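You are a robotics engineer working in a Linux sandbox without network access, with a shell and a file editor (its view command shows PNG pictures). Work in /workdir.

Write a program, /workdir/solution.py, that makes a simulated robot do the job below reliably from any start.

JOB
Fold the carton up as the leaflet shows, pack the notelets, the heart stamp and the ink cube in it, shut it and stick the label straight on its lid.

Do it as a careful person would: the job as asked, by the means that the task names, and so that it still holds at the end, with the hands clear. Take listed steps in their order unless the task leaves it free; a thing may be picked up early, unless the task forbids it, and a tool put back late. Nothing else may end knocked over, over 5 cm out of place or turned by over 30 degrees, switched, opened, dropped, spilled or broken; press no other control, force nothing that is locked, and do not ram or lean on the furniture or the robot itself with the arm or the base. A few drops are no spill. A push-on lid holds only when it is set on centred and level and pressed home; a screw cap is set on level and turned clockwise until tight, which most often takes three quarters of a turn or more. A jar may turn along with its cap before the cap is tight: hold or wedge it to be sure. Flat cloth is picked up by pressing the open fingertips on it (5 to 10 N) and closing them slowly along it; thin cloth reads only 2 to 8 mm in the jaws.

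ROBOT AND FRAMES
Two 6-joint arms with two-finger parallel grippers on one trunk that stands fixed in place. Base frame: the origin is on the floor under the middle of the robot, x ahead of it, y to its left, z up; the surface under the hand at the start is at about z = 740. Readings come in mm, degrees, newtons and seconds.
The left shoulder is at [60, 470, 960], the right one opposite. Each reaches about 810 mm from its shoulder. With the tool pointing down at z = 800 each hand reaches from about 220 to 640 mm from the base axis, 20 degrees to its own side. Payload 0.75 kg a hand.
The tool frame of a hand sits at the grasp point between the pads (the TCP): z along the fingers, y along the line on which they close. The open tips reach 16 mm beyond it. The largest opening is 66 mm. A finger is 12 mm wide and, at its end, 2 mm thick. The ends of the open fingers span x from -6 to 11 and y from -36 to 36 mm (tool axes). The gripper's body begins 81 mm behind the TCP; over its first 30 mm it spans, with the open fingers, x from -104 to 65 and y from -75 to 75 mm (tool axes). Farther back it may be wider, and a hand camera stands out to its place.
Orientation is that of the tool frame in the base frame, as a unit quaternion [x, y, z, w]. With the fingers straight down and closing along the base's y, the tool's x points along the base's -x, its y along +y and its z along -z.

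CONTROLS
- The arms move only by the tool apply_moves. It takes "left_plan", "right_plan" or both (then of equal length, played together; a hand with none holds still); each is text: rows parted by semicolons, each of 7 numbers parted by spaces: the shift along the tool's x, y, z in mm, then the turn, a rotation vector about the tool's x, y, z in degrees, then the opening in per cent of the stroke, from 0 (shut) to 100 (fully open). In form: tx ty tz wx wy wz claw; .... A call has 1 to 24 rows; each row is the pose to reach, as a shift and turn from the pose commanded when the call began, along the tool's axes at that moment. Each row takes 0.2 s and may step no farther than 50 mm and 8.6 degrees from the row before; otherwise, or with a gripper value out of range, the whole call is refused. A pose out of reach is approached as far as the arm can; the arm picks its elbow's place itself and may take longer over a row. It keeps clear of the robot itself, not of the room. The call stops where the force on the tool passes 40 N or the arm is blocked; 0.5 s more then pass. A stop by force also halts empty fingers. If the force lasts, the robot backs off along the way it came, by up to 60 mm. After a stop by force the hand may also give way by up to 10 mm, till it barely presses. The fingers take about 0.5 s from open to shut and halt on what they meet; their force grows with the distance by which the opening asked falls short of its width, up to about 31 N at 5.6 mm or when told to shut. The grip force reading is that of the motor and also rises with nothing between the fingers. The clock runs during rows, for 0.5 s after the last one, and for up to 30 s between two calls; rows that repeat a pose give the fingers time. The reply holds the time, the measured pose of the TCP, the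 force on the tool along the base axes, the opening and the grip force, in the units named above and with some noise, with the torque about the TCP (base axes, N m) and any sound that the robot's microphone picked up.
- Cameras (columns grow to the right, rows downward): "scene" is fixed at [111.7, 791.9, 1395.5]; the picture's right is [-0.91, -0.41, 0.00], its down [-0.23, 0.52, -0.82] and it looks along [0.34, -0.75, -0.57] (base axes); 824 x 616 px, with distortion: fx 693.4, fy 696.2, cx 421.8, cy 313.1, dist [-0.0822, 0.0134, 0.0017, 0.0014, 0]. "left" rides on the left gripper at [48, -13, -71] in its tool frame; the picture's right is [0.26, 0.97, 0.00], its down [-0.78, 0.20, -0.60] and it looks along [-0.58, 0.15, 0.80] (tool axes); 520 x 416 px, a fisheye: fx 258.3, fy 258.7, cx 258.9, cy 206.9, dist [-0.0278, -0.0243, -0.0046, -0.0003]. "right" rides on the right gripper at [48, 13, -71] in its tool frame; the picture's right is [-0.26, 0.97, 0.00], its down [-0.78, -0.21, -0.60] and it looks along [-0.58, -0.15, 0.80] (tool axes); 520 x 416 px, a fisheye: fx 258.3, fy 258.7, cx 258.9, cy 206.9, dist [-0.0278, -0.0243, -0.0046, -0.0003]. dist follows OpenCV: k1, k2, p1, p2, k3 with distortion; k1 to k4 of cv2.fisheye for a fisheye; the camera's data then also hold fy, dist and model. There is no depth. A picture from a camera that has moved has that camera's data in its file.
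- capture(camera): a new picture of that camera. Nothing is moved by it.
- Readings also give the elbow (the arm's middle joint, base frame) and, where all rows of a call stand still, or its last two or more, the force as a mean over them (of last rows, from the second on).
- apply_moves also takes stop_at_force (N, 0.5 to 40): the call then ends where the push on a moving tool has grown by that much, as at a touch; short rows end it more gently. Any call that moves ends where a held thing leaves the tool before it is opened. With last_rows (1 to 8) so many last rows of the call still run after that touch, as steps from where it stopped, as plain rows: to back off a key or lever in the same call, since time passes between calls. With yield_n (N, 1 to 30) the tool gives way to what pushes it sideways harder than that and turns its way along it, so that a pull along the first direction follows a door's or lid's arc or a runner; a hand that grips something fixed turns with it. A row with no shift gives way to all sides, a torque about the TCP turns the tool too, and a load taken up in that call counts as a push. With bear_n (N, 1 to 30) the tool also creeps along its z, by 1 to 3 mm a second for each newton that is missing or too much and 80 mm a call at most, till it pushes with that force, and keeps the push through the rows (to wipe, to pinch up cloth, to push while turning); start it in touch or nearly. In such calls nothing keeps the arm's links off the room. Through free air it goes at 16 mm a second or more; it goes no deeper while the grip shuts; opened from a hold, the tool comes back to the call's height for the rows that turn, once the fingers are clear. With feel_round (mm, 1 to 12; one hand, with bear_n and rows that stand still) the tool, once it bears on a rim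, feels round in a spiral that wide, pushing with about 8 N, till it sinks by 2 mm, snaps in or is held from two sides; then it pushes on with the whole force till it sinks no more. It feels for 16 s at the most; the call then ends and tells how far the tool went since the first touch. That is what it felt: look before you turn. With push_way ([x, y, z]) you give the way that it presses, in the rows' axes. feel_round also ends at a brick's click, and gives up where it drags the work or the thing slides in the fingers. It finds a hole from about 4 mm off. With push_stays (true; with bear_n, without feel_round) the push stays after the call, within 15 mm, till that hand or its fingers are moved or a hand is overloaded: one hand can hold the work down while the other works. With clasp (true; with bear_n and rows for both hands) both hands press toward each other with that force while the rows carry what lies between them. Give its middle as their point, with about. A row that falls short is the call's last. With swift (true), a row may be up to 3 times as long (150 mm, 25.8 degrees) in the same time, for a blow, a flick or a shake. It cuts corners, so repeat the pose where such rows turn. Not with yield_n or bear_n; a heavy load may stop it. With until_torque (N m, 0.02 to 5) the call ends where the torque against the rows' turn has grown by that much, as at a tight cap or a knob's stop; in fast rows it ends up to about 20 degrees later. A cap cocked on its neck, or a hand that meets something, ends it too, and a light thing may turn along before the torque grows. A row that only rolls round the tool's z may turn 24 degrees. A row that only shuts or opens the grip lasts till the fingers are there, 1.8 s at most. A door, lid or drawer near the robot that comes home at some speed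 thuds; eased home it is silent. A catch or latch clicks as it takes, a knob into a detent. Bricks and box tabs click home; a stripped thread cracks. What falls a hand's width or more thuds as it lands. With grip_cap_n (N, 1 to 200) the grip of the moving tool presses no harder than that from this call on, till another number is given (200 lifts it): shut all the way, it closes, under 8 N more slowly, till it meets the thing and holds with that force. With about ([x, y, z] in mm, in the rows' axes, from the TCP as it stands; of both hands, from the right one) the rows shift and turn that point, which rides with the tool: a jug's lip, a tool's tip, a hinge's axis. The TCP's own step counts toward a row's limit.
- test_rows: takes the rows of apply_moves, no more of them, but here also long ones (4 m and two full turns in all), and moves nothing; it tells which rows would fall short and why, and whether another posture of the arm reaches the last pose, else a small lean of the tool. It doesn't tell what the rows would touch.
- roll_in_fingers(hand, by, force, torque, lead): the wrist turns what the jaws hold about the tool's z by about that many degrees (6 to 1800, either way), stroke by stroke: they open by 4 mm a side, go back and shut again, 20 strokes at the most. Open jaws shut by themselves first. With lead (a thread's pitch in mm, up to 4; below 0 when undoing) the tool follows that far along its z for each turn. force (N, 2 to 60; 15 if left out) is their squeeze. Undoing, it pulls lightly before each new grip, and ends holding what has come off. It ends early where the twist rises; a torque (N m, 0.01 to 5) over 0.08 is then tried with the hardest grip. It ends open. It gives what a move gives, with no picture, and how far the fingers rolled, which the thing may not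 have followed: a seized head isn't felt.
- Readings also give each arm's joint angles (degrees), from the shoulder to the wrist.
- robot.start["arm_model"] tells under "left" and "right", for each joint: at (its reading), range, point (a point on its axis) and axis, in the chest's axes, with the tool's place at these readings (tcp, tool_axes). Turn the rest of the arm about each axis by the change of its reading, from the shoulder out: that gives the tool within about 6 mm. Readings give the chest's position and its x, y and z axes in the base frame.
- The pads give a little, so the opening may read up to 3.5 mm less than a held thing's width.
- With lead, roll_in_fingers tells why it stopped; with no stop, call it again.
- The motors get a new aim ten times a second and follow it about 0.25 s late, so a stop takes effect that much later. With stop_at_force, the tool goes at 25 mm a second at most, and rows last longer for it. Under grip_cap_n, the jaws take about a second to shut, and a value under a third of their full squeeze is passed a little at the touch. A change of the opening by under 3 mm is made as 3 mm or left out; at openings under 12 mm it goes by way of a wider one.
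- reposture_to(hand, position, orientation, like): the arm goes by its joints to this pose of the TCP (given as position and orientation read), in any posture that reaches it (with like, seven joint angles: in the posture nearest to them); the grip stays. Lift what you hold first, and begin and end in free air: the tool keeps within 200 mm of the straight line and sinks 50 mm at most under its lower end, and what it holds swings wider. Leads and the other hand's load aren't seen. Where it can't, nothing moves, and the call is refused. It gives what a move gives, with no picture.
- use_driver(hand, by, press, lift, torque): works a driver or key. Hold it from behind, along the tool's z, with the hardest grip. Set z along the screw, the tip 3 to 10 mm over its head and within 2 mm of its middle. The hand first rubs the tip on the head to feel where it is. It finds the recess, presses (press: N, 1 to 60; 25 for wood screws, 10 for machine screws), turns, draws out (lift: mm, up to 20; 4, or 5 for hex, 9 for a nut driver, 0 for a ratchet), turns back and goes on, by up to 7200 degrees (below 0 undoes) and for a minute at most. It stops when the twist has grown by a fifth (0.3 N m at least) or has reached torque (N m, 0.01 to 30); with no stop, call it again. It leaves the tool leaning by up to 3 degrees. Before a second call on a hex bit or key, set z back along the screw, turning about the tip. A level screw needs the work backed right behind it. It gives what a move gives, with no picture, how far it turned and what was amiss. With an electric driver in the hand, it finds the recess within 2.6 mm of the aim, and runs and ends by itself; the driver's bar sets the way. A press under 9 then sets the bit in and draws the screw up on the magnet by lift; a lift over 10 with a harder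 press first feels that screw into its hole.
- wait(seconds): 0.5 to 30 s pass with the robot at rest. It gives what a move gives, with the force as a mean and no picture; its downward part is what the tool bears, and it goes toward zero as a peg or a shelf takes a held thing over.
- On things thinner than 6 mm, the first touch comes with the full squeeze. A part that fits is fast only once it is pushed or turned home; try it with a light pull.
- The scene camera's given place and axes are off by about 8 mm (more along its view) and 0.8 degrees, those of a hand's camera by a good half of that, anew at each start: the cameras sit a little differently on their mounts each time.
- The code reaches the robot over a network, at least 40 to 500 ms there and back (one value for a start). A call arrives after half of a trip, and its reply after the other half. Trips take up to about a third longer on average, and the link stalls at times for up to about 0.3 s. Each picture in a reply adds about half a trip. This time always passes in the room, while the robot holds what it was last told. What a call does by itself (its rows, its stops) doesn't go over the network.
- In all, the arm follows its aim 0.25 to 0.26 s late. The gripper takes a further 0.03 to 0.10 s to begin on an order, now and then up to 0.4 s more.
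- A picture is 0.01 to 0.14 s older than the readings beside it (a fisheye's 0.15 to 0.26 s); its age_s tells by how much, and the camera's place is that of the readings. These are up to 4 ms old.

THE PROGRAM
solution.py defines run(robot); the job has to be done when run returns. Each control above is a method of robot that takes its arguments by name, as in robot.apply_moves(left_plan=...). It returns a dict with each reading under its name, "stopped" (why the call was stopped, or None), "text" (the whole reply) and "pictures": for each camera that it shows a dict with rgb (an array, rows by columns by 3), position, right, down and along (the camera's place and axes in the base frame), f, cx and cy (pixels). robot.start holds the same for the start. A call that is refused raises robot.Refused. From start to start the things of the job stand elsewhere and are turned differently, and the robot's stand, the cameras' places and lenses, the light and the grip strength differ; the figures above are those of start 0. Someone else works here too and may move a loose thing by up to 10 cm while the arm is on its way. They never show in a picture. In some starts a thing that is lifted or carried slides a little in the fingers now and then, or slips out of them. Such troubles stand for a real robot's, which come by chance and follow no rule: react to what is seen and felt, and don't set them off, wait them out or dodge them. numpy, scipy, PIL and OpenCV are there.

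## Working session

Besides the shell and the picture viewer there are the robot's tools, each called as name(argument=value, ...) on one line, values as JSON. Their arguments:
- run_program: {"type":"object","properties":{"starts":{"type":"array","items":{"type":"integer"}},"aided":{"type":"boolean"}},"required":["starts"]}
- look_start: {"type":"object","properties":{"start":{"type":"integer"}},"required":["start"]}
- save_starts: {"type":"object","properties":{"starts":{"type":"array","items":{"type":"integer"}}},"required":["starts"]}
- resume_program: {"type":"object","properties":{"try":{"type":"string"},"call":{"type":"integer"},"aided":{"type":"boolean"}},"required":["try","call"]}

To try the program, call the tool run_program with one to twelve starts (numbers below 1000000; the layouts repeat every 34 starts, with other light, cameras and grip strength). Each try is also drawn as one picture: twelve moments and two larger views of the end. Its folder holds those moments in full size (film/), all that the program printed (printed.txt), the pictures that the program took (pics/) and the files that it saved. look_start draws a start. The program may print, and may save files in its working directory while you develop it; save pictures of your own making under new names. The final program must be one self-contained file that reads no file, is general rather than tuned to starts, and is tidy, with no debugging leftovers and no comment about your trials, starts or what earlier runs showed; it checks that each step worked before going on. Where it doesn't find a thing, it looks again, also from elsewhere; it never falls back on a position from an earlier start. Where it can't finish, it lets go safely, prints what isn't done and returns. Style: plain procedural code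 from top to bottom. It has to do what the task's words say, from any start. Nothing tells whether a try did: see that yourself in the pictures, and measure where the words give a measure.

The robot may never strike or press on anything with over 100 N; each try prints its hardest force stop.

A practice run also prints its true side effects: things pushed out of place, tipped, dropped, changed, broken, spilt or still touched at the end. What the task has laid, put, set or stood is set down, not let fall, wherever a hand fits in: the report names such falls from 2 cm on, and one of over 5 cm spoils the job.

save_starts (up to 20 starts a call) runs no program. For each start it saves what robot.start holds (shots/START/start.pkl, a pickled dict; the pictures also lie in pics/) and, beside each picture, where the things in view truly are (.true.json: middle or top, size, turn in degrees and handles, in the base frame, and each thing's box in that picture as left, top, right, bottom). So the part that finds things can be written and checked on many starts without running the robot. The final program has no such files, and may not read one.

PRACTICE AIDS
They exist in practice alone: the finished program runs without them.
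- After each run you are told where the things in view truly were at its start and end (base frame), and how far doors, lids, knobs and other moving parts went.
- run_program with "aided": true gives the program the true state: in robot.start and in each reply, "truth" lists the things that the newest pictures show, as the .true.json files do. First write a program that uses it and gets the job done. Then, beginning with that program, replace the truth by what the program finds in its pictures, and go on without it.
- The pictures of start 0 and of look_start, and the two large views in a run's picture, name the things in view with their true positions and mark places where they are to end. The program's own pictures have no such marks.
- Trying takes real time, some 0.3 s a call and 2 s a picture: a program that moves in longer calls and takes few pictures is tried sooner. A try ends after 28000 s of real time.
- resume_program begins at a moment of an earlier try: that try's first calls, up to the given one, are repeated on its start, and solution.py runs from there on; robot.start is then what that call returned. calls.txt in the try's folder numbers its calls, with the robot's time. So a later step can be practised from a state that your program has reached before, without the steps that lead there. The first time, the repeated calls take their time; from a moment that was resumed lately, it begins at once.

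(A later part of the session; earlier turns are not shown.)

```bash
cd /workdir/f; sed -n 1,380p g.py
```

```text
# ---------------------------------------------------------------- bending panels

def chain(name):
    """The hinges from the base out to a panel."""
    return [] if name == 'base' else chain(PANELS[name][0]) + [name]


def angles_of(name):
    return tuple(S['angles'][hinge] for hinge in chain(name))


def clamped(grip, mark, width=0):
    """The pose that clamps a panel. A grip is (hand, panel, u, v on the blank); a mark is the hinges' angles and the hand's slant."""
    h, name, u, v = grip
    s = SIDE[h]
    R, t = fold(dict(zip(chain(name), mark)))[name]
    tool = R @ axes(-rot('z', s * mark[-1]) @ np.r_[PANELS[name][2], 0], [0, 0, s])
    return at(*(R @ [s * u, v, 0] + t), tool, width / 0.66, TIP - [0, s * max(width, CARD) / 2, 0])


def bend_path(grip, marks):
    start = opened(clamped(grip, marks[0]), 36)
    return [back(start, 50), start] + sweep(clamped, grip, marks, 30)


def clamp(grip, mark, width, force):
    """Come in over a panel's free edge and shut the fingers on it."""
    h, pose = grip[0], opened(clamped(grip, mark), width)
    travel(h, back(pose, 50))
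    go(h, pose, step=18, rest=0)
    go(h, opened(pose, 0), rest=3, grip_cap_n=force)


def close_under(grip, mark):
    """Shut the fingers on a panel while the one under it stays where it is."""
    follow({grip[0]: [clamped(grip, mark, width) for width in (32, 24, 16, 8, 0)]}, rest=3, grip_cap_n=14)


def let_go(grip, mark, width, distance=50):
    h, pose = grip[0], opened(clamped(grip, mark), width)
    S['angles'].update(zip(chain(grip[1]), mark))
    go(h, pose, rest=2, grip_cap_n=200)
    go(h, back(pose, distance), rest=0)


def overbend(grip, marks, seconds, **options):
    """Swing a clamped panel through the marks, give the crease time at the farthest, and let it go at the last."""
    farthest = np.argmax([max(mark[:-1]) for mark in marks])
    follow({grip[0]: sweep(clamped, grip, marks[:farthest + 1], 7)}, rest=0, **options)
    wait(seconds)
    follow({grip[0]: sweep(clamped, grip, marks[farthest:], 8)})
    let_go(grip, marks[-1], 20)


def pinch_path(h, edge, v, roll):
    s = SIDE[h]
    return [finger_at(s * (edge + 5), v, 0, tilt(0, 0, -90), [s, 0, 0], 66), finger_at(s * (edge - 57), v, 0, tilt(-s * roll, 0, -90), [-s, 0, 0], 66)]


def pinch(h, edge, v, roll, lean):
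    """Catch a flat flap's edge with the outer fingertip and bend the flap up by rolling the hand about the inner one."""
    s, R = SIDE[h], tilt(SIDE[h] * lean, 0, -90)
    start, inward = finger_at(s * (edge + 5), v, 0, R, [s, 0, 0], 66), [-s, 0, 0]
    travel(h, back(start, 0, 70))
    go(h, back(start, 0, 7), step=30, rest=0)
    go(h, start, step=3.6, push={h: ([0, 0, -9], TIP)}, rest=0)
    press(h, [0, 0, -18], pad(R, inward, 24), (0.75, 1))
    send({h: [opened(S['command'][h], 42)] * 5}, grip_cap_n=11)
    width, S['joints'][h] = opening(h) + 1, read_joints(h)
    pivot, R = pad(R, inward, width), frame(S['place'])[1].T @ now(h)[1]
    spot, rolled = local(h, pivot), R
    if width > 50:
        path = [at(*spot, rot('y', -s * roll * t) @ R, 42 / 0.66, pad(R, inward, width - 3 * t * t)) for t in np.arange(1, 6) / 5]
        follow({h: path}, push={h: ([0, 0, -18], pivot)}, rest=0)
        rolled = rot('y', -s * roll) @ R
        if opening(h) > 46:
            wait(3)
    caught = opening(h) > 46
    ends = [(4, rolled, min(100, (opening(h) + 3) / 0.66)), (8, rolled, 100), (50, rolled, 100), (80, R, 100)]
    go(h, *[at(*(spot + [0, 0, z]), tool, grip, pivot) for z, tool, grip in ends], turn=7, rest=0, grip_cap_n=200)
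    return caught


def lift_edge(h, names, edge, v, roll):
    """Pinch a flat flap until its edge stands high enough for a finger to get under it."""
    caught = False
    for lean in (2.0, 2.6, 1.5, 3.2, 2.0):
        if sum(S['angles'][name] for name in names) > (6 if caught else 14):
            return
        caught = pinch(h, edge, v, roll, lean)
        S['angles'][names[-1]] += 16 * caught
        observe(h, None)
    raise Failed('the edge of the %s does not come up' % names[-1])


# ---------------------------------------------------------------- the front and back walls

WALLS = {'front': (93, -71, [(0, 55, -10), (60, 42, -35), (90, 10, -62), (124, -5, -62), (82, 0, -75)]),
         'back': (99, 71, [(0, 55, 20), (50, 45, 42), (85, 15, 60), (104, 0, 60), (62, 0, 56)])}


def wall_plan(h, wall):
    """The grip on a wall's ear, the marks that raise the wall by it, and the way of the finger that scoops the ear up."""
    u, v, marks = WALLS[wall]
    grip = (h, '%s %s ear' % (h, wall), u, v)
    end = clamped(grip, marks[0], 40)
    R = frame(S['place'])[1].T @ end[1]
    return grip, marks, [finger_at(SIDE[h] * u, v * 72 / 71, z, R, [0, 0, -1], 40) for u, z in ((125, 60), (122, 4.5), (106, 4))] + [end]


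def wall_paths(h, wall):
    grip, marks, scoop = wall_plan(h, wall)
    return [pinch_path(h, 114.5, grip[3] * 66 / 71, 32), scoop + sweep(clamped, grip, marks, 30) + [back(clamped(grip, marks[-1], 20), 50)]]


def raise_wall(wall):
    h = prepare(HANDS, lambda h: wall_paths(h, wall), on_flap)
    ear = '%s %s ear' % (h, wall)
    S['unsure'] = {wall: (0, 90), ear: (-10, 45)}
    for _ in range(3):
        observe(h)
        if S['angles'][wall] > 40:
            return
        lift_edge(h, [ear], 114.5, WALLS[wall][1] * 66 / 71, 32)
        grip, marks, scoop = wall_plan(h, wall)
        travel(h, scoop[0])
        go(h, scoop[1], step=25, rest=0)
        go(h, *scoop[2:], step=6, rest=0)
        close_under(grip, marks[0])
        follow({h: sweep(clamped, grip, marks[:3], 6)}, rest=0)
        overbend(grip, marks[2:], 5, grip_cap_n=200)
        S['angles'].update({wall: marks[-1][0] - 8, ear: 8})
    raise Failed('the %s wall does not stay up' % wall)


def back_plan(h, goal=157):
    marks = [angles_of('lid'), (90, 0), (125, -35), (goal, 90 - goal), (102, -34), (92, -35)]
    return (h, 'lid', 48, 142), [mark + (-48,) for mark in marks]


def set_back_wall():
    """Press the back wall far over by the lid, so that it springs back to upright."""
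    h = prepare(HANDS, lambda h: [bend_path(*back_plan(h))], on_flap)
    S['unsure'] = {'back': (30, 110), 'lid': (-50, 20), 'left back ear': (-45, 20), 'right back ear': (-45, 20)}
    for goal in (157, 161, 165):
        observe(h)
        if S['angles']['back'] > 82:
            return
        grip, marks = back_plan(h, goal)
        clamp(grip, marks[0], 46, 200)
        follow({h: sweep(clamped, grip, marks[:2], 6)}, rest=0)
        press(h, [0, 0, -6])
        top, force = local(h)[2], 12
        follow({h: sweep(clamped, grip, marks[1:3], 8)}, rest=0, push={h: ([0, 0, -7], TIP)})
        follow({h: sweep(clamped, grip, marks[2:4], 8)}, push={h: ([0, 0, -force], TIP)})
        for _ in range(3):
            angle = 180 - np.degrees(np.arcsin(np.clip(1 - (top - local(h)[2]) / 50, 0, 1)))
            force += np.clip(0.9 * (goal - angle), -5, 6)
            follow({h: [aim(h) + (0,)] * 4}, push={h: ([0, 0, -force], TIP)})
        follow({h: sweep(clamped, grip, marks[3:5], 9)})
        let_go(grip, marks[5], 46, 70)
        S['angles'].update({'back': 89, 'left back ear': -33, 'right back ear': -33})
    raise Failed('the back wall does not stay upright')


def on_front(h, mark):
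    """The shut fingertips on the outer face of the front wall, at the wall's angle."""
    R, t = fold({'front': mark[0]})['front']
    return at(*(R @ [SIDE[h] * 30, -84, -1.5] + t), tilt(SIDE[h] * 15, -14, own(h)), 0)


def set_front_wall():
    """Press the front wall far over with a fingertip, so that it springs back to upright."""
    h = prepare(HANDS, lambda h: [sweep(on_front, h, [[20], [153]], 30)], on_flap)
    S['unsure'] = {'front': (40, 110), 'left front ear': (-30, 20), 'right front ear': (-30, 20)}
    for goal in (153, 157, 161):
        observe(h)
        start, M = S['angles']['front'] - 24, frame(S['place'])[1]
        if S['angles']['front'] > 82:
            return
        travel(h, back(on_front(h, [start]), 0, 60))
        go(h, on_front(h, [start]), step=20, rest=0)
        follow({h: sweep(on_front, h, [[start], [125]], 9)}, push={h: (M @ [0, 1.5, 0], TIP)}, rest=0)
        way, force = M @ unit([0, 0.45, -1.9]), 9
        follow({h: sweep(on_front, h, [[125], [goal]], 7.5)}, push={h: (force * way, TIP)})
        for _ in range(2):
            _, v, z = local(h)
            force += np.clip(0.9 * (goal - 1 - np.degrees(np.arctan2(z - CARD / 2, -46 - v))), -5, 6)
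            follow({h: [aim(h) + (0,)] * 4}, push={h: (force * way, TIP)})
        follow({h: sweep(on_front, h, [[goal], [68]], 11)}, rest=0)
        go(h, back(aim(h), 0, 30), rest=0)
        S['angles'].update({'front': 89, 'left front ear': -15, 'right front ear': -15})
    raise Failed('the front wall does not stay upright')


# ---------------------------------------------------------------- the ears, the wings and the tuck flap

def flap_plan(h, name):
    """The grip on a flap and the marks that bend it far enough to stay folded."""
    *parents, angle = start = angles_of(name)
    if name == 'tuck':
        wall = parents[0]
        return (h, name, 28, 208), [mark + (-22,) for mark in (start, (wall, -35, max(angle, 55)), (wall, -75, 115), (wall, -48, 66))]
    if name.endswith('wing'):
        first = start + (np.interp(parents[1], [-40, 0], [45, 70]),)
        return (h, name, 97, 152), [first] + [(parents[0], 0, a, 73) for a in (max(angle, 30), 148, 90)]
    if 'back' in name:
        return (h, name, 101, 69), [start + (np.interp(angle, [-30, 45], [56, 73]),), (90, max(angle, 45), 73), (90, 150, 81), (90, 92, 78)]
    # The hand leans away from the lid while its motor swings past it.
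    first = start + (np.interp(angle, [20, 70], [-83, -95]),)
    return (h, name, 99, -69), [first, (90, max(angle, 75), -95), (90, 110, -95), (90, 150, -85), (90, 110, -95), (90, 92, -95)]


def fold_flap(name):
    hands, ear = HANDS if name == 'tuck' else name.split()[:1], name.endswith('ear')
    h = prepare(hands, lambda h: [bend_path(*flap_plan(h, name))], on_flap if ear else on_side)
    S['unsure'] = {name: (-45, 110)} if ear else {'lid': (-55, 15), name: (-15, 100)}
    for _ in range(3):
        observe(h)
        if S['angles'][name] > (48 if name == 'tuck' else 70):
            return
        grip, marks = flap_plan(h, name)
        clamp(grip, marks[0], 30 if ear else 38, 14)
        overbend(grip, marks, 4)
        S['angles'].update({name: 62, 'lid': -37} if name == 'tuck' else {name: 85})
    raise Failed('the %s does not stay folded' % name)


# ---------------------------------------------------------------- the side walls

def side_plan(h):
    """The grip on a side flap, the marks that raise it, and the way of the finger that curls its end up."""
    s, grip = SIDE[h], (h, h + ' inner', 156, 0)
    marks = [(8, 11, 48, 0), (45, 8, 22, 0), (93, 3, 4, 0), (41, 3, 6, 0)]
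    way = [(192, 60, 8), (192, 12, 8), (189, 2, 9), (177, 2, 9), (166, 20, 12), (151, 36, 16), (143, 39, 19)]
    return grip, marks, [finger_at(s * u, 0, z, tilt(s * lean, 0, -90), [s, 0, 0], 40) for u, z, lean in way] + [clamped(grip, marks[0], 40)]


def side_paths(h):
    grip, marks, curl = side_plan(h)
    return [pinch_path(h, 181, 6, 28), curl + sweep(clamped, grip, marks, 30) + [back(clamped(grip, marks[-1], 20), 50)]]


def raise_side(h):
    prepare([h], side_paths, on_base)
    S['unsure'] = {h + ' outer': (0, 70), h + ' inner': (0, 45)}
    for _ in range(3):
        observe(h, front_view)
        if S['angles'][h + ' outer'] > 28:
            return
        lift_edge(h, chain(h + ' inner'), 181, 6, 28)
        grip, marks, curl = side_plan(h)
        travel(h, curl[0])
        go(h, curl[1], step=25, rest=0)
        go(h, *curl[2:], step=6, rest=0)
        close_under(grip, marks[0])
        overbend(grip, marks, 3)
    raise Failed('the %s side does not stay up' % h)


def on_inner(h, mark, off=0):
    """The inner fingertip on the outer face of an inner wall. A mark is the side's two angles, the lean, the opening and how far out it touches."""
    s, (outer, inner, lean, width, out) = SIDE[h], mark
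    R, t = fold({h + ' outer': outer, h + ' top': inner / 2, h + ' inner': inner / 2})[h + ' inner']
    tool = tilt(s * lean, -8, -90)
    return at(*(R @ [s * (130.6 + out), 0, -off] + t), tool, width / 0.66, pad(tool, [-s, 0, 0], width + np.interp(outer + inner, [150, 190], [4, 0])))


def roll_marks(h):
    outer, top, inner = angles_of(h + ' inner')
    inner += top
    marks = [(88, 40, 25, 38, 26), (90, 90, 22, 39, 29), (90, 113, 18, 36, 33), (90, 145, 12, 27, 32), (90, 160, 6, 19, 30)]
    if inner < 35:
        return [(outer, inner, 32, 38, 26)] + marks
    return [(outer, inner, 26, 44, 28), (90, max(inner, 90), 20, 38, 31)] + [mark for mark in marks[2:] if mark[1] > inner + 10]


def roll_path(h):
    marks = roll_marks(h)
    start = on_inner(h, marks[0], 16)
    return [back(start, 15, 40), start] + sweep(on_inner, h, marks, 11)


def latch(h):
    """Squeeze a rolled side wall flat while easing it up, then press it down until its tabs click."""
    s, R, z = SIDE[h], tilt(0, -8, -90), 21
    go(h, at(s * 69.5, 0, z, R, 15 / 0.66), step=4)
    for width in (11.8, 8.6, 5.2):
        for _ in range(4):
            z += 2
            follow({h: [at(s * (76.6 - max(width, 6) / 2), 0, z - d, R, width / 0.66) for d in (2, 1, 0)]}, push={h: ([0, 0, 5], TIP)})
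            if opening(h) < max(width + 1.5, 6.2):
                break
    pose, S['joints'][h] = opened(now(h), 2.9), read_joints(h)
    follow({h: [pose]}, rest=3)
    for depth in (3, 6, 9, 12, 15):
        follow({h: [back(pose, 0, d - depth) for d in (1.5, 0)]}, push={h: ([0, 0, -14], TIP)})
        if S['clicked']:
            break
    press(h, [0, 0, 0])


def roll_side(h):
    prepare([h], lambda h: [roll_path(h)], on_base)
    S['unsure'] = {h + ' outer': (20, 95), h + ' inner': (-40, 100)}
    for _ in range(3):
        observe(h, front_view)
        outer, top, inner = angles_of(h + ' inner')
        if outer > 80 and top + inner > 150:
            S['angles'].update(dict.fromkeys(chain(h + ' inner'), 90))
            return
        path = roll_path(h)
        travel(h, path[0])
        go(h, path[1], step=15, rest=0)
        follow({h: path[2:]}, rest=0)
        S['clicked'] = False
        for _ in range(3):
            if not S['clicked']:
                latch(h)
        send({h: [opened(S['command'][h], 40)] * 3})
        go(h, back(now(h), 55), rest=0)
        S['angles'].update(zip(chain(h + ' inner'), (90, 90, 90) if S['clicked'] else (60, 50, 50)))
    raise Failed('the %s inner wall does not click home' % h)


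# ---------------------------------------------------------------- packing

SLOTS = {'left': (-26, 4), 'back': (26, 20.5), 'front': (26, -18.5)}
PADS = TIP - [0, 0, 7]


def view_thing(h, name):
    """Find a thing anew and look at it from close by."""
    if name not in S['things']:
        search(name)
    x, y, z = S['things'][name][0]
    for lean in (0, 15, 30):
        pose = over(x - 25, y, z - TABLE + 85, tilt(0, -lean, -90))
        if is_free(h, pose):
            travel(h, pose)
            spot_again(h, name)
            return
    raise Failed('the %s is out of reach' % name)


def slot_of(name):
    """The notelets lie on the left; of the two cubes, the one that is farther off goes to the back."""
    if name == 'notelets':
        return SLOTS['left']
    first = [other for other in S['packed'] if other not in (name, 'notelets')]
    return SLOTS['front' if first else 'back']


def put_pose(name, style):
    return at(*slot_of(name), CARD + 12, tilt(0, -style[0], style[1]), (SIZE[name][0] + 8) / 0.66, PADS)


def take_pose(name, style):
    """A style is the hand's lean and its camera's side in the carton, and how the thing is turned there."""
    centre, R, half = S['things'][name]
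    R = R @ rot('z', style[2]) @ tilt(0, -style[0], style[1])
    return centre + [0, 0, 12 - half[2]] - R @ PADS, R, 100


def grasp_cost(h, name, style):
    take, put = take_pose(name, style), put_pose(name, style)
    balls, inside = hand_at(h, take), hand_at(h, put)
    others = np.min([box_gap(balls[:, :3], *thing) for key, thing in S['things'].items() if key not in (name, 'board')], 0)
    walls = carton_points()
    walls = cKDTree(walls[walls[:, 2] > TABLE + 3])
    q, spare = postures(h, np.array([take[0], back(take, 0, 50)[0]]), np.array([take[1]] * 2))
    ease = min(spare.min() - 1.5, q[:, 4].min() - 8, (np.minimum(others, walls.query(balls[:, :3])[0]) - balls[:, 3]).min() - 2,
               (walls.query(inside[:, :3])[0] - inside[:, 3]).min())
    return price(ease) + style[0] / 20 + abs(q[0] - postures(h, *put[:2])[0]).max() / 100


def take(h, name):
    view_thing(h, name)
```

```bash
cd /workdir/f; sed -n 381,720p g.py; cat dbg.py
```

```text
    turns = (0, 180) if name == 'notelets' else (0, 90, 180, 270)
    costs = {style: grasp_cost(h, name, style) for style in product(range(0, 36, 5), (-90, 90), turns)}
    style = arrange(costs, lambda style: [(h, [back(put_pose(name, style), 62), put_pose(name, style)])], costs.get)
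    travel(h, back(take_pose(name, style), 0, 45))
    if spot_again(h, name) > 12:
        raise Failed('the %s has been moved' % name)
    style = min([style[:2] + (turn,) for turn in turns], key=lambda style: np.linalg.norm(take_pose(name, style)[1] - aim(h)[1]))
    pose = take_pose(name, style)
    go(h, back(pose, 0, 25), pose, step=15)
    settle(h, 1.5, 2)
    go(h, opened(pose, 0), rest=4, grip_cap_n=20)
    if not -5 < opening(h) - SIZE[name][0] < 3:
        raise Failed('the %s is not well between the fingers' % name)
    S['load'][h] = name, style, pose
    del S['things'][name]
    go(h, back(pose, 0, 40)[:2], step=15, rest=0)


def still_held(h, name):
    if opening(h) < SIZE[name][0] - 8 or S['reply'][h + '_grip_force'] < 5:
        del S['load'][h]
        raise Failed('the %s has slipped out of the fingers' % name)


def pack(name, h='right'):
    release()
    visit(OTHER[h], parked(OTHER[h]))
    if h not in S['load']:
        take(h, name)
    still_held(h, name)
    style, size = S['load'][h][1], SIZE[name]
    for _ in range(3):
        travel(h, back(put_pose(name, style), 62)[:2])
        still_held(h, name)
        if observe(OTHER[h]) < 8:
            break
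    pose = put_pose(name, style)
    go(h, back(pose, 62)[:2])
    settle(h, 1, 3)
    pose = (pose[0] - slid(h, name, style),) + pose[1:]
    go(h, back(pose, 50)[:2], pose[:2], step=12)
    still_held(h, name)
    go(h, pose, rest=2, grip_cap_n=200)
    del S['load'][h]
    go(h, back(pose, 65), step=15, rest=0)
    middle = at(*slot_of(name), 0, np.eye(3), point=np.zeros(3))[0][:2]
    spot, likeness = find_top(look(h), name, TABLE + CARD + size[2], middle - 45, middle + 45)
    if likeness < 0.65 or np.linalg.norm(spot[:2] - middle) > 15:
        raise Failed('the %s does not lie in its place in the carton' % name)
    S['packed'].append(name)


def slid(h, name, style):
    """How far the thing in the fingers sits to the side of where it was gripped."""
    p, R = now(h)
    top = p + R @ PADS + [0, 0, SIZE[name][2] - 12]
    spot, likeness = find_top(look(h), name, top[2], top[:2] - 40, top[:2] + 40)
    shift = np.r_[spot[:2] - top[:2], 0]
    return shift - R[:, 1] * (shift @ R[:, 1]) if likeness > 0.65 and np.linalg.norm(shift) < 16 else np.zeros(3)


def pack_cubes():
    cubes = [name for name in ('heart stamp', 'ink cube') if name not in S['packed']]
    shoulder = S['model']['right']['point'][1]
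    return sorted(cubes, key=lambda name: -np.linalg.norm(S['things'][name][0] - shoulder))


# ---------------------------------------------------------------- shutting the lid

def lid_way(angle):
    return np.array([np.sin(np.radians(angle)), -np.cos(np.radians(angle))])


def fork(h, mark):
    """The rear fingertip on the lid's outer face. A mark is the lid's angle, the touch's distance from its end, the lean and the opening."""
    lid, distance, lean, width = mark
    v, z = np.array([46, 51.75]) - 89.5 * lid_way(lid) + distance * lid_way(max(lid, lean)) + 0.8 * lid_way(max(lid, lean) + 90)
    return finger_at(SIDE[h] * 15, v, z, rot('x', lean) @ tilt(SIDE[h] * 12, 0, own(h)), [0, 1, 0], width)


def vee(h, mark):
    """One fingertip on the lid and one on the tuck flap. A mark is the two angles and the two distances from their crease."""
    lid, tuck, a, b = mark
    d = a * lid_way(lid) + 0.8 * lid_way(lid + 90) - b * lid_way(lid + tuck - 180) - 0.8 * lid_way(lid + tuck - 270)
    return fork(h, (lid, a, np.degrees(np.arctan2(d[1], d[0])), np.linalg.norm(d)))


def shut_paths(h):
    """The way to the lid, on to where the tuck flap is folded under, down into the carton, and the last push."""
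    _, lid, tuck = angles_of('tuck')
    if lid < 15:
        lid, first = min(lid, -14), 16
        p, R, grip = fork(h, (lid, 16, 2, 66))
        start = (p + frame(S['place'])[1] @ [0, 9, 0], R, grip)
        under = sweep(fork, h, [(lid, 16, 2, 66), (-12, 16, 0, 66), (16, 12, -12, 66), (16, 12, -31, 66)], 6.5) + [fork(h, (16, 12, -31, 36))] * 2
        tuck = 60
    else:
        first, tuck = min(lid, 60), min(tuck, 90)
        start = opened(vee(h, (first, tuck, 12, 29)), 62)
        under = [vee(h, (first, tuck, 12, 29))] * 3
    down = [(min(first + 2, 42), 126, 28, 27), (42, 126, 28, 27), (60, 124, 29, 26), (67, 118, 31, 25), (73, 108, 34, 21)]
    return [[back(start, 0, 65), start], under + sweep(vee, h, [(first, tuck, 12, 29), (down[0][0] - 1, 95, 20, 27), down[0]], 9.5),
            sweep(vee, h, down, 4.5),
            sweep(fork, h, [(73, 34, 20, 34), (76, 35, 18, 50)], 6) + sweep(fork, h, [(76, 35, 18, 50), (91, 35, 15, 50)], 3.2)]


def shut_lid():
    S['unsure'] = {'lid': (-55, 92), 'tuck': (35, 95)}
    for _ in range(3):
        h = prepare(HANDS, lambda h: [sum(shut_paths(h), [])[::2]], on_side if S['angles']['lid'] < 15 else None)
        observe(h)
        behind, under, down, home = shut_paths(h)
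        travel(h, behind[0])
        go(h, behind[1], step=18, rest=0)
        follow({h: under})
        S['angles'].update(lid=18, tuck=126)
        release()
        follow({h: down}, rest=0)
        follow({h: home}, rest=2, push={h: ([0, 0, -6], TIP)})
        wait(3)
        S['angles'].update(lid=90, tuck=90)
        press(h, [0, 0, 2])
        follow({h: [back(now(h), 0, z) + (S['grip'][h],) for z in (5, 12, 30, 60)]}, rest=0)
        observe(h)
        if S['angles']['lid'] > 77:
            S['angles'].update(lid=90, tuck=90)
            return
    raise Failed('the lid does not stay shut')


# ---------------------------------------------------------------- the label

LID_TOP, LABEL_SPOT, HANGS = 50.5, (22, 0), 57   # the label stands out of the fingers by HANGS
LABEL_STYLES = list(product((55, 62), (0, -12, 12, -24, 24, -32), (180, 0)))


def jaw(site, mark):
    """The lower fingertip at a mark (along the label, up, opening). A site is an origin, the label's axes and a style: slope, slant, camera side."""
    (origin, M, (slope, slant, side)), (along, up, width) = site, mark
    R = M @ rot('x', 90 - slope) @ rot('y', -slant) @ tilt(0, 0, side)
    return origin + M @ [0, along, up] - R @ pad(R, -M[:, 1], width), R, width / 0.66


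def feeder_site(style):
    centre, M, _ = S['things']['label']
    return centre - 35 * M[:, 1], M, style


def lid_site(style, aside=0):
    origin, M = frame(S['place'])
    return origin + M @ [LABEL_SPOT[0] + aside, LABEL_SPOT[1] + 35, LID_TOP], M, style


def lay_pose(site, mark):
    """The label's far end at the site while the fingers sink; a mark is the slope of the label's chord and the length that stands out."""
    chord = mark[1] * (1 - np.radians(min(site[2][0] - mark[0], 42)) ** 2 / 10)
    return jaw(site, (-chord * np.cos(np.radians(mark[0])), chord * np.sin(np.radians(mark[0])), 0))


def free_pose(site, hangs, up, width):
    """The upper finger presses the label's near end on, so that the lower one can open away from its glue."""
    along = 25 - 0.945 * hangs - width * np.sin(np.radians(98))
    return jaw(site[:2] + ((98,) + site[2][1:],), (along, up - width * np.cos(np.radians(98)), width))


def lay_path(style):
    site = lid_site(style)
    return [back(lay_pose(site, (style[0], HANGS)), 0, 40), lay_pose(site, (7, HANGS)), free_pose(site, HANGS, 0, 24), free_pose(site, HANGS, 30, 44)]


def peel_cost(h, style):
    path = [jaw(feeder_site(style), mark) for mark in [(-8, 35, 30), (-6, -7, 30), (10, 3, 0), (32, 80, 0)]]
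    balls = np.vstack([hand_at(h, pose) for pose in path])
    gaps = np.min([box_gap(balls[:, :3], *thing) for key, thing in S['things'].items() if key not in ('label', 'feeder')], 0) - balls[:, 3]
    ease = min(joint_ease([(h, path)], S['place'][None])[0], gaps.min() - 4)
    return price(ease) + abs(style[1]) / 12 + (style[0] - 55) / 7


def peel_label(h):
    """Take the label by the end that hangs over the feeder's edge and peel it off."""
    view_thing(h, 'label')
    costs = {style: peel_cost(h, style) for style in LABEL_STYLES}
    style = arrange(costs, lambda style: [(h, lay_path(style))], costs.get)
    travel(h, jaw(feeder_site(style), (-8, 35, 30)))
    if spot_again(h, 'label') > 12:
        raise Failed('the label has been moved')
    site, before = feeder_site(style), S['things']['label'][0]
    go(h, jaw(site, (-8, 20, 30)), jaw(site, (-6, -7, 30)), step=15)
    settle(h, 0.8, 3)
    go(h, jaw(site, (4.5, -7, 30)), jaw(site, (10, 3, 30)), step=4)
    follow({h: [jaw(site, (10, 3, width)) for width in (24, 18, 12, 6, 0)]}, rest=3, grip_cap_n=200)
    go(h, *[jaw(site, mark) for mark in [(15, 20, 0), (27, 42, 0), (35, 65, 0), (30, 90, 0)]], step=6)
    del S['things']['label']
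    S['load'][h] = 'label', style, jaw(site, (10, 3, 0))


def label_in_hand(h, style):
    """Look at the held label with the other hand; returns the style that lays it straight, the fingers' place across it and its free length."""
    p, R = now(h)
    M = R @ (rot('y', -style[1]) @ tilt(0, 0, style[2])).T @ rot('x', -90)
    pic = look(OTHER[h])
    pic['pose'] = M.T @ (pic['pose'][0] - p - R @ TIP), M.T @ pic['pose'][1]
    spot, likeness = find_top(pic, 'label', 0, (-60, -40), (60, 85))
    turn = (spot[3] + 180) % 360 - 180
    if likeness < 0.6 or abs(turn) > 30:
        return None
    aside, along, _ = -rot('z', -turn) @ spot[:3]
    return (style[0], style[1] + turn, style[2]), aside, 35 - along


def stick_label(h='left'):
    watcher = OTHER[h]
    if h not in S['load']:
        peel_label(h)
    style = S['load'][h][1]
    visit(watcher, at(200, 50, 110, tilt(22, 8, 10), 100))
    for _ in range(3):
        travel(h, lay_path(style)[0])
        if observe(watcher, None) < 8:
            break
    held = label_in_hand(h, style)
    if held is None and any(spot_thing(look(k), 'label') for k in HANDS):
        del S['load'][h]
        raise Failed('the label has stayed on the feeder')
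    style, aside, hangs = held or (style, 0, HANGS)
    site = lid_site(style, aside)
    go(h, back(lay_pose(site, (style[0], hangs)), 0, 25), back(lay_pose(site, (style[0], hangs)), 0, 5), step=10)
    settle(h, 0.7, 3)
    del S['load'][h]
    follow({h: sweep(lay_pose, site, [(style[0] + 4, hangs), (7, hangs)], 3.5)})
    follow({h: [jaw(site, (-0.945 * hangs, 6.5, width)) for width in (5, 12, 18, 24)]})
    go(h, free_pose(site, hangs, 3, 24), rest=0, turn=5)
    pushing = {h: ([0, 0, -8], pad(aim(h)[1], site[1][:, 1], 24))}
    follow({h: [free_pose(site, hangs, 0, width) for width in (24, 24, 24, 24, 28, 32, 36, 40, 44)]}, push=pushing, rest=2)
    go(h, free_pose(site, hangs, 8, 44), step=4, rest=0)
    go(h, free_pose(site, hangs, 40, 44), step=10, rest=0)


def on_label(v, up, width, side):
    return at(LABEL_SPOT[0], LABEL_SPOT[1] + v, LID_TOP - 1.6 + 0.04 * v + up, tilt(0, -8, side), width / 0.66)


def smooth_label():
    """Press the label on all over and check how it lies."""
    h, side = arrange(list(product(HANDS, (-90, 90))), lambda way: [(way[0], [on_label(v, 0, 38, way[1]) for v in (28, -28)])])
    observe(OTHER[h])
    travel(h, on_label(28, 30, 13, side))
    for width, v in product((13, 38), (28, 14, 0, -14, -28)):
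        go(h, back(aim(h), 0, 7), on_label(v, 7, width, side), on_label(v, 1, width, side), step=15, rest=0)
        follow({h: [on_label(v, 0, width, side)] * 3}, push={h: ([0, 0, -6], TIP)}, rest=0)
    go(h, on_label(-28, 8, 38, side), on_label(-28, 70, 66, side), rest=0)
    observe(h, front_view)
    origin, M = frame(S['place'])
    spot, likeness = find_top(look(h), 'label', TABLE + LID_TOP, origin[:2] - 110, origin[:2] + 110)
    if likeness < 0.7:
        raise Failed('the label is not seen on the lid')
    turn = (spot[3] - S['place'][2] + 180) % 360 - 180
    if abs(turn) > 5:
        print('The label sits %.0f degrees askew.' % abs(turn))


# ---------------------------------------------------------------- the job

def back_off():
    """Open the hands that carry nothing and draw both clear of the carton."""
    for h in HANDS:
        if h not in S['holds'] and now(h)[0][2] < TABLE + 210:
            press(h, [0, 0, 0])
            pose = now(h) + (S['grip'][h] if h in S['load'] else min(100, opening(h) / 0.66 + 30),)
            follow({h: [pose] * 3})
            for away in (back(pose, 35, 15), back(pose, 0, 40)):
                if posture(h, *away[:2]) is not None:
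                    go(h, away, step=12, rest=0)
                    break
    release()


def insist(step, *arguments):
    """Do a step; after a mishap, back off, look again and begin it anew."""
    for attempt in range(5):
        try:
            if attempt:
                back_off()
                if step is not survey:
                    observe('right' if 'left' in S['load'] else 'left')
            step(*arguments)
            S['unsure'] = {}
            return
        except (Failed, S['robot'].Refused) as trouble:
            print('Trouble:', trouble)
    raise Failed('five attempts have failed')


def withdraw():
    """Put back what a hand still carries and take both hands clear."""
    for h, (_, _, pose) in list(S['load'].items()):
        travel(h, back(pose, 0, 45)[:2])
        go(h, pose[:2], step=12)
        del S['load'][h]
        go(h, opened(pose, 66), back(opened(pose, 66), 0, 60), rest=2)
    back_off()
    for h in HANDS:
        visit(h, view_pose(h, ASIDE))


def pack_cube():
    pack(S['load']['right'][0] if S['load'] else pack_cubes()[0])


def run(robot):
    begin(robot)
    steps = [('finding the things', survey)]
    steps += [('raising the %s wall' % wall, raise_wall, wall) for wall in ('back', 'front')]
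    steps += [('setting the back wall upright', set_back_wall), ('setting the front wall upright', set_front_wall)]
    steps += [('folding in the %s %s ear' % key, fold_flap, '%s %s ear' % key) for key in product(HANDS, ('front', 'back'))]
    steps += [('raising the %s side' % h, raise_side, h) for h in ('right', 'left')]
    steps += [('rolling in the %s side' % h, roll_side, h) for h in ('left', 'right')]
    steps += [('folding the ' + name, fold_flap, name) for name in ('right wing', 'left wing', 'tuck')]
    steps += [('packing the notelets', pack, 'notelets'), ('packing the first cube', pack_cube), ('packing the second cube', pack_cube)]
    steps += [('shutting the lid', shut_lid), ('sticking the label on', stick_label), ('pressing the label down', smooth_label)]
    try:
        while steps:
            insist(*steps[0][1:])
            del steps[0]
    except Failed:
        print('Not done:', '; '.join(step[0] for step in steps))
    try:
        withdraw()
    except (Failed, robot.Refused) as trouble:
        print('The hands could not be taken clear:', trouble)


# ---------------------------------------------------------------- development aids
import pickle, os, sys, time
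np.set_printoptions(precision=1, suppress=True, linewidth=220)
MOCK = False; RESUME = None; STOP = 99; TRUE = {}; LOG = []; QUIET = False
def short(n): return ''.join(w[0] for w in n.split()) if ' ' in n else n[:2]
def long_name(n): return n[7:].replace(' wall top',' top').replace(' lid wing',' wing').replace(' wall','').replace(' flap','')
def true_place(truth):
    T={t['name']:t for t in truth or []}
    K={'carton':(0,0),'carton front wall':(0,-46),'carton back wall':(0,46),'carton left outer wall':(-75.7,0),'carton right outer wall':(75.7,0)}
    N=[n for n in T if n in K]
    if 'carton' not in T and len(N)<2: return None
    if 'carton' in T and len(N)<3: return np.r_[T['carton']['centre'][:2],T['carton']['yaw']]
    A=np.array([K[n] for n in N],float);B=np.array([T[n].get('pivot',T[n]['centre'])[:2] for n in N])
    a=(A-A.mean(0))@[1,1j];b=(B-B.mean(0))@[1,1j];yaw=np.angle((b*a.conj()).sum())
    if 'carton' in T: yaw=np.radians(T['carton']['yaw']+np.clip((np.degrees(yaw)-T['carton']['yaw']+180)%360-180,-.5,.5))
    c=B.mean(0)@[1,1j]-np.exp(1j*yaw)*(A.mean(0)@[1,1j])
    return np.array([c.real,c.imag,np.degrees(yaw)])
class Spy:
    def __init__(s,robot): s.r=robot;s.start=robot.start;s.Refused=robot.Refused;s.n=0;s.truth=robot.start.get('truth');s.t=0
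    def __getattr__(s,name):
        f=getattr(s.r,name)
        def g(**kw):
            r=f(**kw);s.n+=1;s.truth=r.get('truth');s.t=r.get('time',s.t)
            TRUE.update({t['name']:t for t in s.truth or []})
            if not MOCK and 'left_position' in r and S.get('offset'):
                old=S['reply'];S['reply']=r;o,M=frame(S['place'])
                say('   %d %s %s'%(s.n,[fr.f_code.co_name for fr in frames()][::-1][-3:],' '.join('%s%s e%s w%.1f g%.0f f%s'%(h[0],local(h),M.T@(now(h)[0]+now(h)[1]@TIP-aim(h)[0]-aim(h)[1]@TIP),opening(h),r[h+'_grip_force'],np.array(r[h+'_ft_force']).round()) for h in HANDS if local(h)[2]<100))+' '+' '.join('%s=%.0f'%(short(long_name(t['name'])),t['now']) for t in s.truth or [] if 'now' in t and t['name'].startswith('carton') and abs(t['now'])>3),False);S['reply']=old
            for k in r:
                if not k.startswith(('left_','right_','chest','left joints','right joints')) and k not in('text','time','truth','pictures','taken','stops so far') and r[k]: say('   NOTE %d %s %s'%(s.n,k,str(r[k])[:150]),k!='heard' or r[k]!='click')
            return r
        return g
def frames():
    f=sys._getframe(2)
    while f:
        if f.f_code.co_name not in('g','send','follow','wrapped','<module>','insist','run','_run','<lambda>') and f.f_globals is globals(): yield f
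        f=f.f_back
_print=print
def say(text,loud=True):
    if loud: _print(text)
    if not MOCK:
        with open('log.txt','a') as f: f.write(text+'\n')
TROUBLES=[0,3]
def print(*a):
    say(' '.join(map(str,a)))
    if a[0]=='Trouble:' and not MOCK:
        TROUBLES[0]+=1
        if TROUBLES[0]>=TROUBLES[1]: raise SystemExit
_track,_observe,_insist,_run,_spot_thing,_calibrate,_best_place,_drag,_look,_label_in_hand,_slid,_find_top=track,observe,insist,run,spot_thing,calibrate,best_place,drag,look,label_in_hand,slid,find_top
LAST={}
def track(pics,place,angles,unsure):
    fit=_track(pics,place,angles,unsure);LAST['q']=fit[2]
    pickle.dump(dict(pic={k:v for k,v in pics[0].items() if k not in('rgb','pink','light','card','hidden','small')},place=place,angles=angles,unsure=unsure,fit=fit,truth=S['robot'].truth),open('trk_%d.pkl'%S['robot'].n,'wb'))
    return fit
def look(h):
    pic=_look(h);pic['n']=S['robot'].n;return pic
def observe(h,*a):
    if MOCK:
        view=a[0] if a else parked
        if view: visit(h,view(h))
        look(h);return 0
    try: return _observe(h,*a)
    finally:
        t=S['robot'].truth or [];p=true_place(t);T={long_name(x['name']):x['now'] for x in t if 'now' in x and x['name'].startswith('carton')}
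        bad={k for k in T if k in S['angles'] and abs(T[k]-S['angles'][k])>7}
        e=None if p is None else S['place']-p
        say(' [%d] %s q%.2f %s e%s %s'%(S['robot'].n,h[0],LAST.get('q',0),S['place'].round().astype(int),e,' '.join('%s %.0f/%.0f'%(short(k),S['angles'][k],T.get(k,np.nan)) for k in NAMES if k in S['unsure'] or k in bad)),not QUIET or LAST.get('q',0)<.7 or bool(bad&set(S['unsure'])))
def spot_thing(pic,name,*a):
    ok=_spot_thing(pic,name,*a)
    if ok and name in TRUE: say('   spot %s %.2f e%s'%(name,LAST['like'],(S['things'][name][0]-TRUE[name]['centre'])),bool(a))
    elif not ok: say('   no %s %.2f [%d]'%(name,LAST['like'],pic['n']),bool(a))
    return ok
def find_top(pic,name,z,low,high):
    if MOCK: return np.r_[(np.array(low)+high)/2,z,S['place'][2]],.9
    r=_find_top(pic,name,z,low,high);LAST['like']=r[1];say('   top %s %s %.2f [%d] true %s'%(name,r[0],r[1],pic['n'],{k:TRUE[name].get(k) for k in('centre','yaw','tilt')} if name in TRUE else ''),False)
    pickle.dump(dict(pic={k:v for k,v in pic.items() if k not in('rgb','pink','light','card','hidden','small')},args=(name,z,low,high),r=r),open('top_%d_%s.pkl'%(pic['n'],name[:3]),'wb'));return r
def calibrate(groups):
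    r=_calibrate(groups);p=true_place(list(TRUE.values()))
    print('   cal',[len(g[1]) for g in groups],'misfit %.1f'%r[1],r[0],'e',None if p is None else r[0]-p);return r
def best_place(*a):
    r=_best_place(*a);LAST.setdefault('costs',[]).append(r[0]);return r
def drag(goal,way):
    print('   drag',S['place'].round(),'->',goal.round(),' '.join(h[0]+':'+f.__name__[3:] for h,f in way.items()),'cost %.0f'%min(LAST['costs']));LAST['costs']=[];_drag(goal,way)
def label_in_hand(h,style):
    r=_label_in_hand(h,style) if not MOCK else (style,0,57);print('   in hand',style,r,'%.2f'%LAST.get('like',0));return r
def slid(h,name,style):
    r=_slid(h,name,style);print('   slid',style,r,'%.2f'%LAST.get('like',0));return r
COUNT=[0]
def insist(step,*a):
    k=COUNT[0];COUNT[0]+=1;R=S['robot']
    if RESUME and k<RESUME[1]: return
    if k>=STOP: raise SystemExit
    if not MOCK: pickle.dump(dict({key:v for key,v in S.items() if key not in('robot','reply','holds')},n=R.n,holds={h:f.__name__ for h,f in S['holds'].items()},reply={key:v for key,v in S['reply'].items() if key!='pictures'}),open('mark_%d.pkl'%k,'wb'))
    t0=time.process_time();LAST['costs']=[];n0=R.n;TROUBLES[0]=0
    if not MOCK: print('#%d'%k,step.__name__,*a,'call',R.n,'t %.0f'%R.t)
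    _insist(step,*a)
    if MOCK: print('#%d'%k,step.__name__,*a,'t %.0f'%R.t,'cpu %.0f'%(time.process_time()-t0),'cost %.0f'%min(LAST['costs'][-2:] or [0]),list(S['holds']))
_begin=begin
def begin(robot):
    _begin(robot) if not RESUME else S.update(robot=robot)
    if RESUME:
        st=pickle.load(open('/workdir/runs/%s/mark_%d.pkl'%RESUME,'rb'));robot.n=st.pop('n');S.update(st)
        if 'hold' in st: S['holds']=dict([st['hold']] if st['hold'] else [])
        S['holds']={h:globals()[f] for h,f in S['holds'].items()}
def run(robot):
    if MOCK: exec(open('/workdir/f/fake.py').read(),globals())
    try: _run(Spy(robot))
    except SystemExit: pass
    if not MOCK: print('end call',S['robot'].n,'t %.0f'%S['robot'].t)
```

```bash
cd /workdir/runs/066_start65; grep -n "#19" log.txt; sed -n '/#19/,$p' log.txt | cut -c1-260 | head -70; ls film | head -20
```

```text
797:#19 shut_lid call 735 t 1292
#19 shut_lid call 735 t 1292
   736 ['prepare', 'touch', 'travel']  rt=88 rw=84 ri=91 rfe=89 ro=89 rbe=89 fr=90 li=-41 ba=89 tu=63
   737 ['prepare', 'touch', 'travel']  rt=88 rw=84 rfe=89 ri=91 ro=89 rbe=89 fr=90 li=-41 ba=89 tu=63
   738 ['look', 'look', 'wait']  rt=88 rw=84 rfe=89 ri=91 ro=89 rbe=89 fr=90 li=-41 ba=89 tu=63
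 [739] l q0.86 [339  28 -72] e[-1.7 -0.1 -0. ] 
   740 ['prepare', 'touch', 'go'] r[72.3 -8.5 43.6] e[-0.7  1.5  3.6] w38.0 g0 f[-5. -6.  2.] rt=88 ri=91 ro=89 rfe=89 rbe=89 fr=90 rw=84 ba=89 li=-41
   741 ['prepare', 'touch', 'go'] r[72.2 -7.6 36.5] e[-0.8  2.4  4.5] w38.0 g0 f[-2. -4.  3.] rt=88 ri=91 ro=89 rfe=89 rbe=89 fr=90 rw=84 ba=89 li=-41
   742 ['prepare', 'touch', 'go'] r[72.2 -7.5 35. ] e[-0.8  2.5  3. ] w5.7 g18 f[-3. -5.  3.] rt=88 ri=92 ro=90 rfe=89 rbe=89 fr=90 rw=84 ba=89 li=-41
   743 ['prepare', 'touch', 'press'] r[72.2 -7.2 35. ] e[-0.1  0.3  0. ] w5.7 g19 f[2. 5. 5.] rt=88 ri=92 ro=90 rfe=89 rbe=89 fr=90 rw=84 ba=89 li=-41
   744 ['look', 'look', 'wait'] r[72.3 -7.2 35. ] e[0.1 0.3 0. ] w5.7 g18 f[-0. -0.  3.] rt=89 ri=92 ro=90 rfe=89 rbe=89 fr=90 rw=84 ba=89 li=-41
 [745] l q0.86 [339  31 -73] e[-1.6 -0.1 -0.5] li -41/-41 tu 66/nan
   746 ['shut_lid', 'travel'] r[75.3 -7.7 35. ] e[ 0.2  0.1 -0. ] w5.7 g18 f[-0.  0.  3.] rt=89 ri=92 ro=90 rfe=89 rbe=89 tu=63 fr=90 rw=84 ba=89 li=-41
   747 ['shut_lid', 'go'] r[75.3 -7.8 35. ] e[ 0.2  0.  -0. ] w5.7 g19 f[-0. -1.  2.] rt=89 ri=92 ro=90 rfe=89 tu=63 li=-41 rbe=89 lw=84 fr=90 rw=84
   748 ['shut_lid'] r[75.6 -8.1 34.6] e[ 0.5 -0.3 -0.4] w5.7 g18 f[1. 3. 1.] rt=89 tu=113 ri=92 ro=90 rfe=89 rbe=89 rw=84 li=13 lw=84 fr=90
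   NOTE 748 stopped stopped in row 24 (left hand): the held thing left the tool; the commanded pose is now the measured one
   NOTE 748 stopped in row 24 (left hand) the held thing left the tool; the commanded pose is now the measured one
   749 ['shut_lid'] r[75.4 -8.4 34.7] e[ 0.2 -0.6 -0.3] w5.7 g18 f[ 2.  2. -2.] rt=89 tu=114 ri=92 ro=90 rfe=89 rbe=89 rw=84 li=13 lw=84 fr=90
   750 ['shut_lid', 'release', 'press'] r[75.3 -8.2 34.8] e[-0.3 -0.1  0.2] w5.7 g18 f[ 3.  2. -7.] rt=89 tu=114 ri=92 ro=90 rfe=89 rbe=89 rw=84 li=13 lw=84 fr=90
   751 ['shut_lid', 'release'] r[ 76.3 -10.7  88.9] e[ 1.  -2.5 -5.9] w36.9 g0 f[ -0.   2. -14.] tu=102 rw=84 li=14 rt=88 lw=84 rfe=89 ri=91 ro=90 rbe=89 fr=90
   752 ['release', 'visit', 'travel']  tu=93 li=18 lw=84 rw=84 lt=85 ba=91 li=94 rt=88 lo=90 fr=90
   753 ['release', 'visit', 'travel']  tu=93 li=18 lw=84 rw=84 lt=85 ba=91 li=94 rt=88 lo=90 fr=90
   754 ['shut_lid'] l[ -7.6 -24.2  74.3] e[ 7.4 -0.8 11.5] w35.7 g1 f[-0.  1. -1.] tu=76 li=66 fr=90 lw=88 lt=85 lfe=89 li=94 lo=90 rw=88 rt=88
   755 ['shut_lid'] l[-12.3 -32.8  49.3] e[ 2.7 -0.1  4.2] w49.8 g0 f[-2.  1.  5.] tu=59 fr=90 li=86 lfe=89 lw=89 lt=85 li=94 lo=90 lbe=89 rw=89
   756 ['shut_lid', 'wait'] l[-12.3 -32.8  49. ] e[ 2.7 -0.1  3.9] w49.8 g0 f[-1.  1.  6.] tu=58 fr=90 li=86 lfe=89 lw=89 lt=85 li=94 lo=90 lbe=89 rw=89
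   757 ['shut_lid', 'press'] l[ -9.9 -31.9  52.5] e[2.4 0.9 3.5] w49.8 g0 f[ 1. -1. -5.] tu=58 fr=90 li=83 lw=89 lfe=89 lt=85 li=94 lo=90 rw=88 lbe=89
   758 ['shut_lid']  tu=60 li=52 lw=88 fr=90 lt=85 rw=88 lfe=89 li=94 rt=88 lo=90
   759 ['observe', 'visit', 'travel']  rw=88 rt=88 lw=88 lt=85 ro=90 rfe=89 ri=91 lo=90 li=94
   760 ['observe', 'visit', 'travel']  rw=88 rt=88 lw=88 lt=85 ro=90 rfe=89 ri=91 lo=90 li=94
   761 ['look', 'look', 'wait']  rw=88 rt=88 lw=88 lt=85 ro=90 rfe=89 ri=91 lo=90 rbe=89
 [762] l q0.24 [351  32 -67] e[-0.8 -0.  -0.1] li 54/nan
   763 ['observe', 'visit', 'travel']  rw=88 rt=88 lw=88 lt=85 ro=90 ri=91 rfe=89 rbe=89 lo=90
   764 ['look', 'look', 'wait']  rw=88 rt=88 lw=88 lt=85 ro=90 ri=91 rfe=89 rbe=89 lo=90
 [765] r q0.69 [352  33 -68] e[ 1.   0.7 -0.8] li 52/nan rbe 82/89
Trouble: the lid does not stay shut
   766 ['back_off', 'press']  rw=88 rt=88 lw=88 lt=85 ro=90 ri=91 rfe=89 rbe=89 lo=90
   767 ['back_off']  rw=88 rt=88 lw=88 lt=85 ro=90 ri=91 rfe=89 rbe=89 lo=90
   768 ['back_off', 'go']  rw=88 rt=88 ro=90 ri=91 rfe=89 rbe=89 tu=60 li=52 lw=88
   769 ['back_off', 'press']  rw=88 rt=88 ro=90 ri=91 rfe=89 rbe=89 tu=60 li=52 lw=88
   770 ['back_off']  rw=88 rt=88 ro=90 ri=91 rfe=89 rbe=89 tu=60 li=52 lw=88
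   771 ['back_off', 'go']  rw=88 rt=88 lw=88 lt=85 ro=90 ri=91 rfe=89 rbe=89 tu=60
   772 ['observe', 'visit', 'travel']  lw=88 lt=85 lo=90 li=94 lfe=89 lbe=89 rw=88 rt=88 tu=60 li=52
   773 ['look', 'look', 'wait']  lw=88 lt=85 lo=90 li=94 lfe=89 lbe=89 rw=88 rt=88 tu=60 li=52
 [774] l q0.65 [350  32 -67] e[-0.8  0.5 -0.3] li 53/52 tu 90/60 lfe 82/89 lbe 81/89 lo 97/90
   775 ['look', 'look', 'wait']  lw=88 lt=85 lo=90 li=94 lfe=89 lbe=89 rw=88 rt=88 tu=60 li=52
 [776] l q0.66 [351  32 -67] e[-0.3  0.5 -0.2] li 53/52 tu 90/60 lfe 82/89 lbe 81/89 lo 97/90
   777 ['observe', 'visit', 'travel']  rw=88 lw=88 rt=88 lt=85 ro=90 lo=90 ri=91 li=94 rbe=89
   778 ['look', 'look', 'wait']  rw=88 lw=88 rt=88 lt=85 ro=90 lo=90 ri=91 li=94 rbe=89
 [779] r q0.67 [352  32 -68] e[ 0.8  0.4 -0.6] li 53/nan lo 97/90 rbe 82/89
Trouble: the lid does not stay shut
end call 779 t 1360
00_0s.png
01_51s.png
02_93s.png
03_157s.png
04_229s.png
05_323s.png
06_453s.png
07_623s.png
08_812s.png
09_1000s.png
10_1175s.png
11_1361s.png
```

```bash
cd /workdir; ls dev f/old runs | head -200; grep -n "def shut" -r dev/*.py f/old/*.py | head
```

```text
dev:
b
base.py
cal1.py
cal2.py
cal3.py
cam.py
dbg.py
e1.py
e10.py
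e11.py
e12.py
e13.py
e14.py
e15.py
e16.py
e17.py
e18.py
e19.py
e2.py
e20.py
e21.py
e22.py
e23.py
e24.py
e25.py
e26.py
e27.py
e28.py
e29.py
e3.py
e30.py
e31.py
e4.py
e5.py
e6.py
e7.py
e8.py
e9.py
fing.py
geo.py
geo1.py
geo2.py
kin.py
lib.py
log
mock.py
mont.py
ov.py
pairs.py
plat.py
prim.py
prim2.py
prim3.py
prim4.py
safe.py
t1.py
t2.py
t3.py
top.py
trk.py
truth.pkl
view.py

f/old:
a.py
b.py
c.py
d.py
dbg.py
e.py
fake.py
g.py
off.py
t1.py
t2.py
t3.py
t4.py
t5.py
t6.py
t7.py
x1.py

runs:
003_start0
004_start11
004_start14
005_start11
006_start11
007_start11
008_start11
009_start11
010_start1
010_start11
010_start14
010_start2
010_start23
010_start27
011_start1
011_start10
011_start11
011_start14
012_start11
013_start11
014_start11
015_start11
016_start11
017_start11
018_start11
019_start11
020_start11
021_start11
022_start11
023_start11
024_start11
025_start11
026_start11
027_start11
028_start11
029_start11
030_start11
031_start11
032_start11
033_start11
034_start11
035_start11
036_start11
037_start11
038_start11
039_start11
040_start11
041_start11
042_start11
043_start11
044_start11
045_start11
046_start11
047_start11
048_start11
049_start11
050_start11
051_start11
052_start0
052_start1
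052_start11
052_start4
053_start11
054_start11
055_start11
056_start11
057_start11
058_start11
059_start11
060_start11
061_start11
062_start11
063_start13
063_start18
063_start19
063_start21
063_start22
063_start26
063_start3
063_start30
063_start31
063_start5
063_start7
063_start8
064_start45
064_start53
064_start56
064_start65
065_start45
065_start47
065_start56
065_start65
066_start45
066_start47
066_start56
066_start65
dev/prim3.py:65:def shut(h):
f/old/g.py:461:def shut_paths(h):
f/old/g.py:473:def shut_lid():
```

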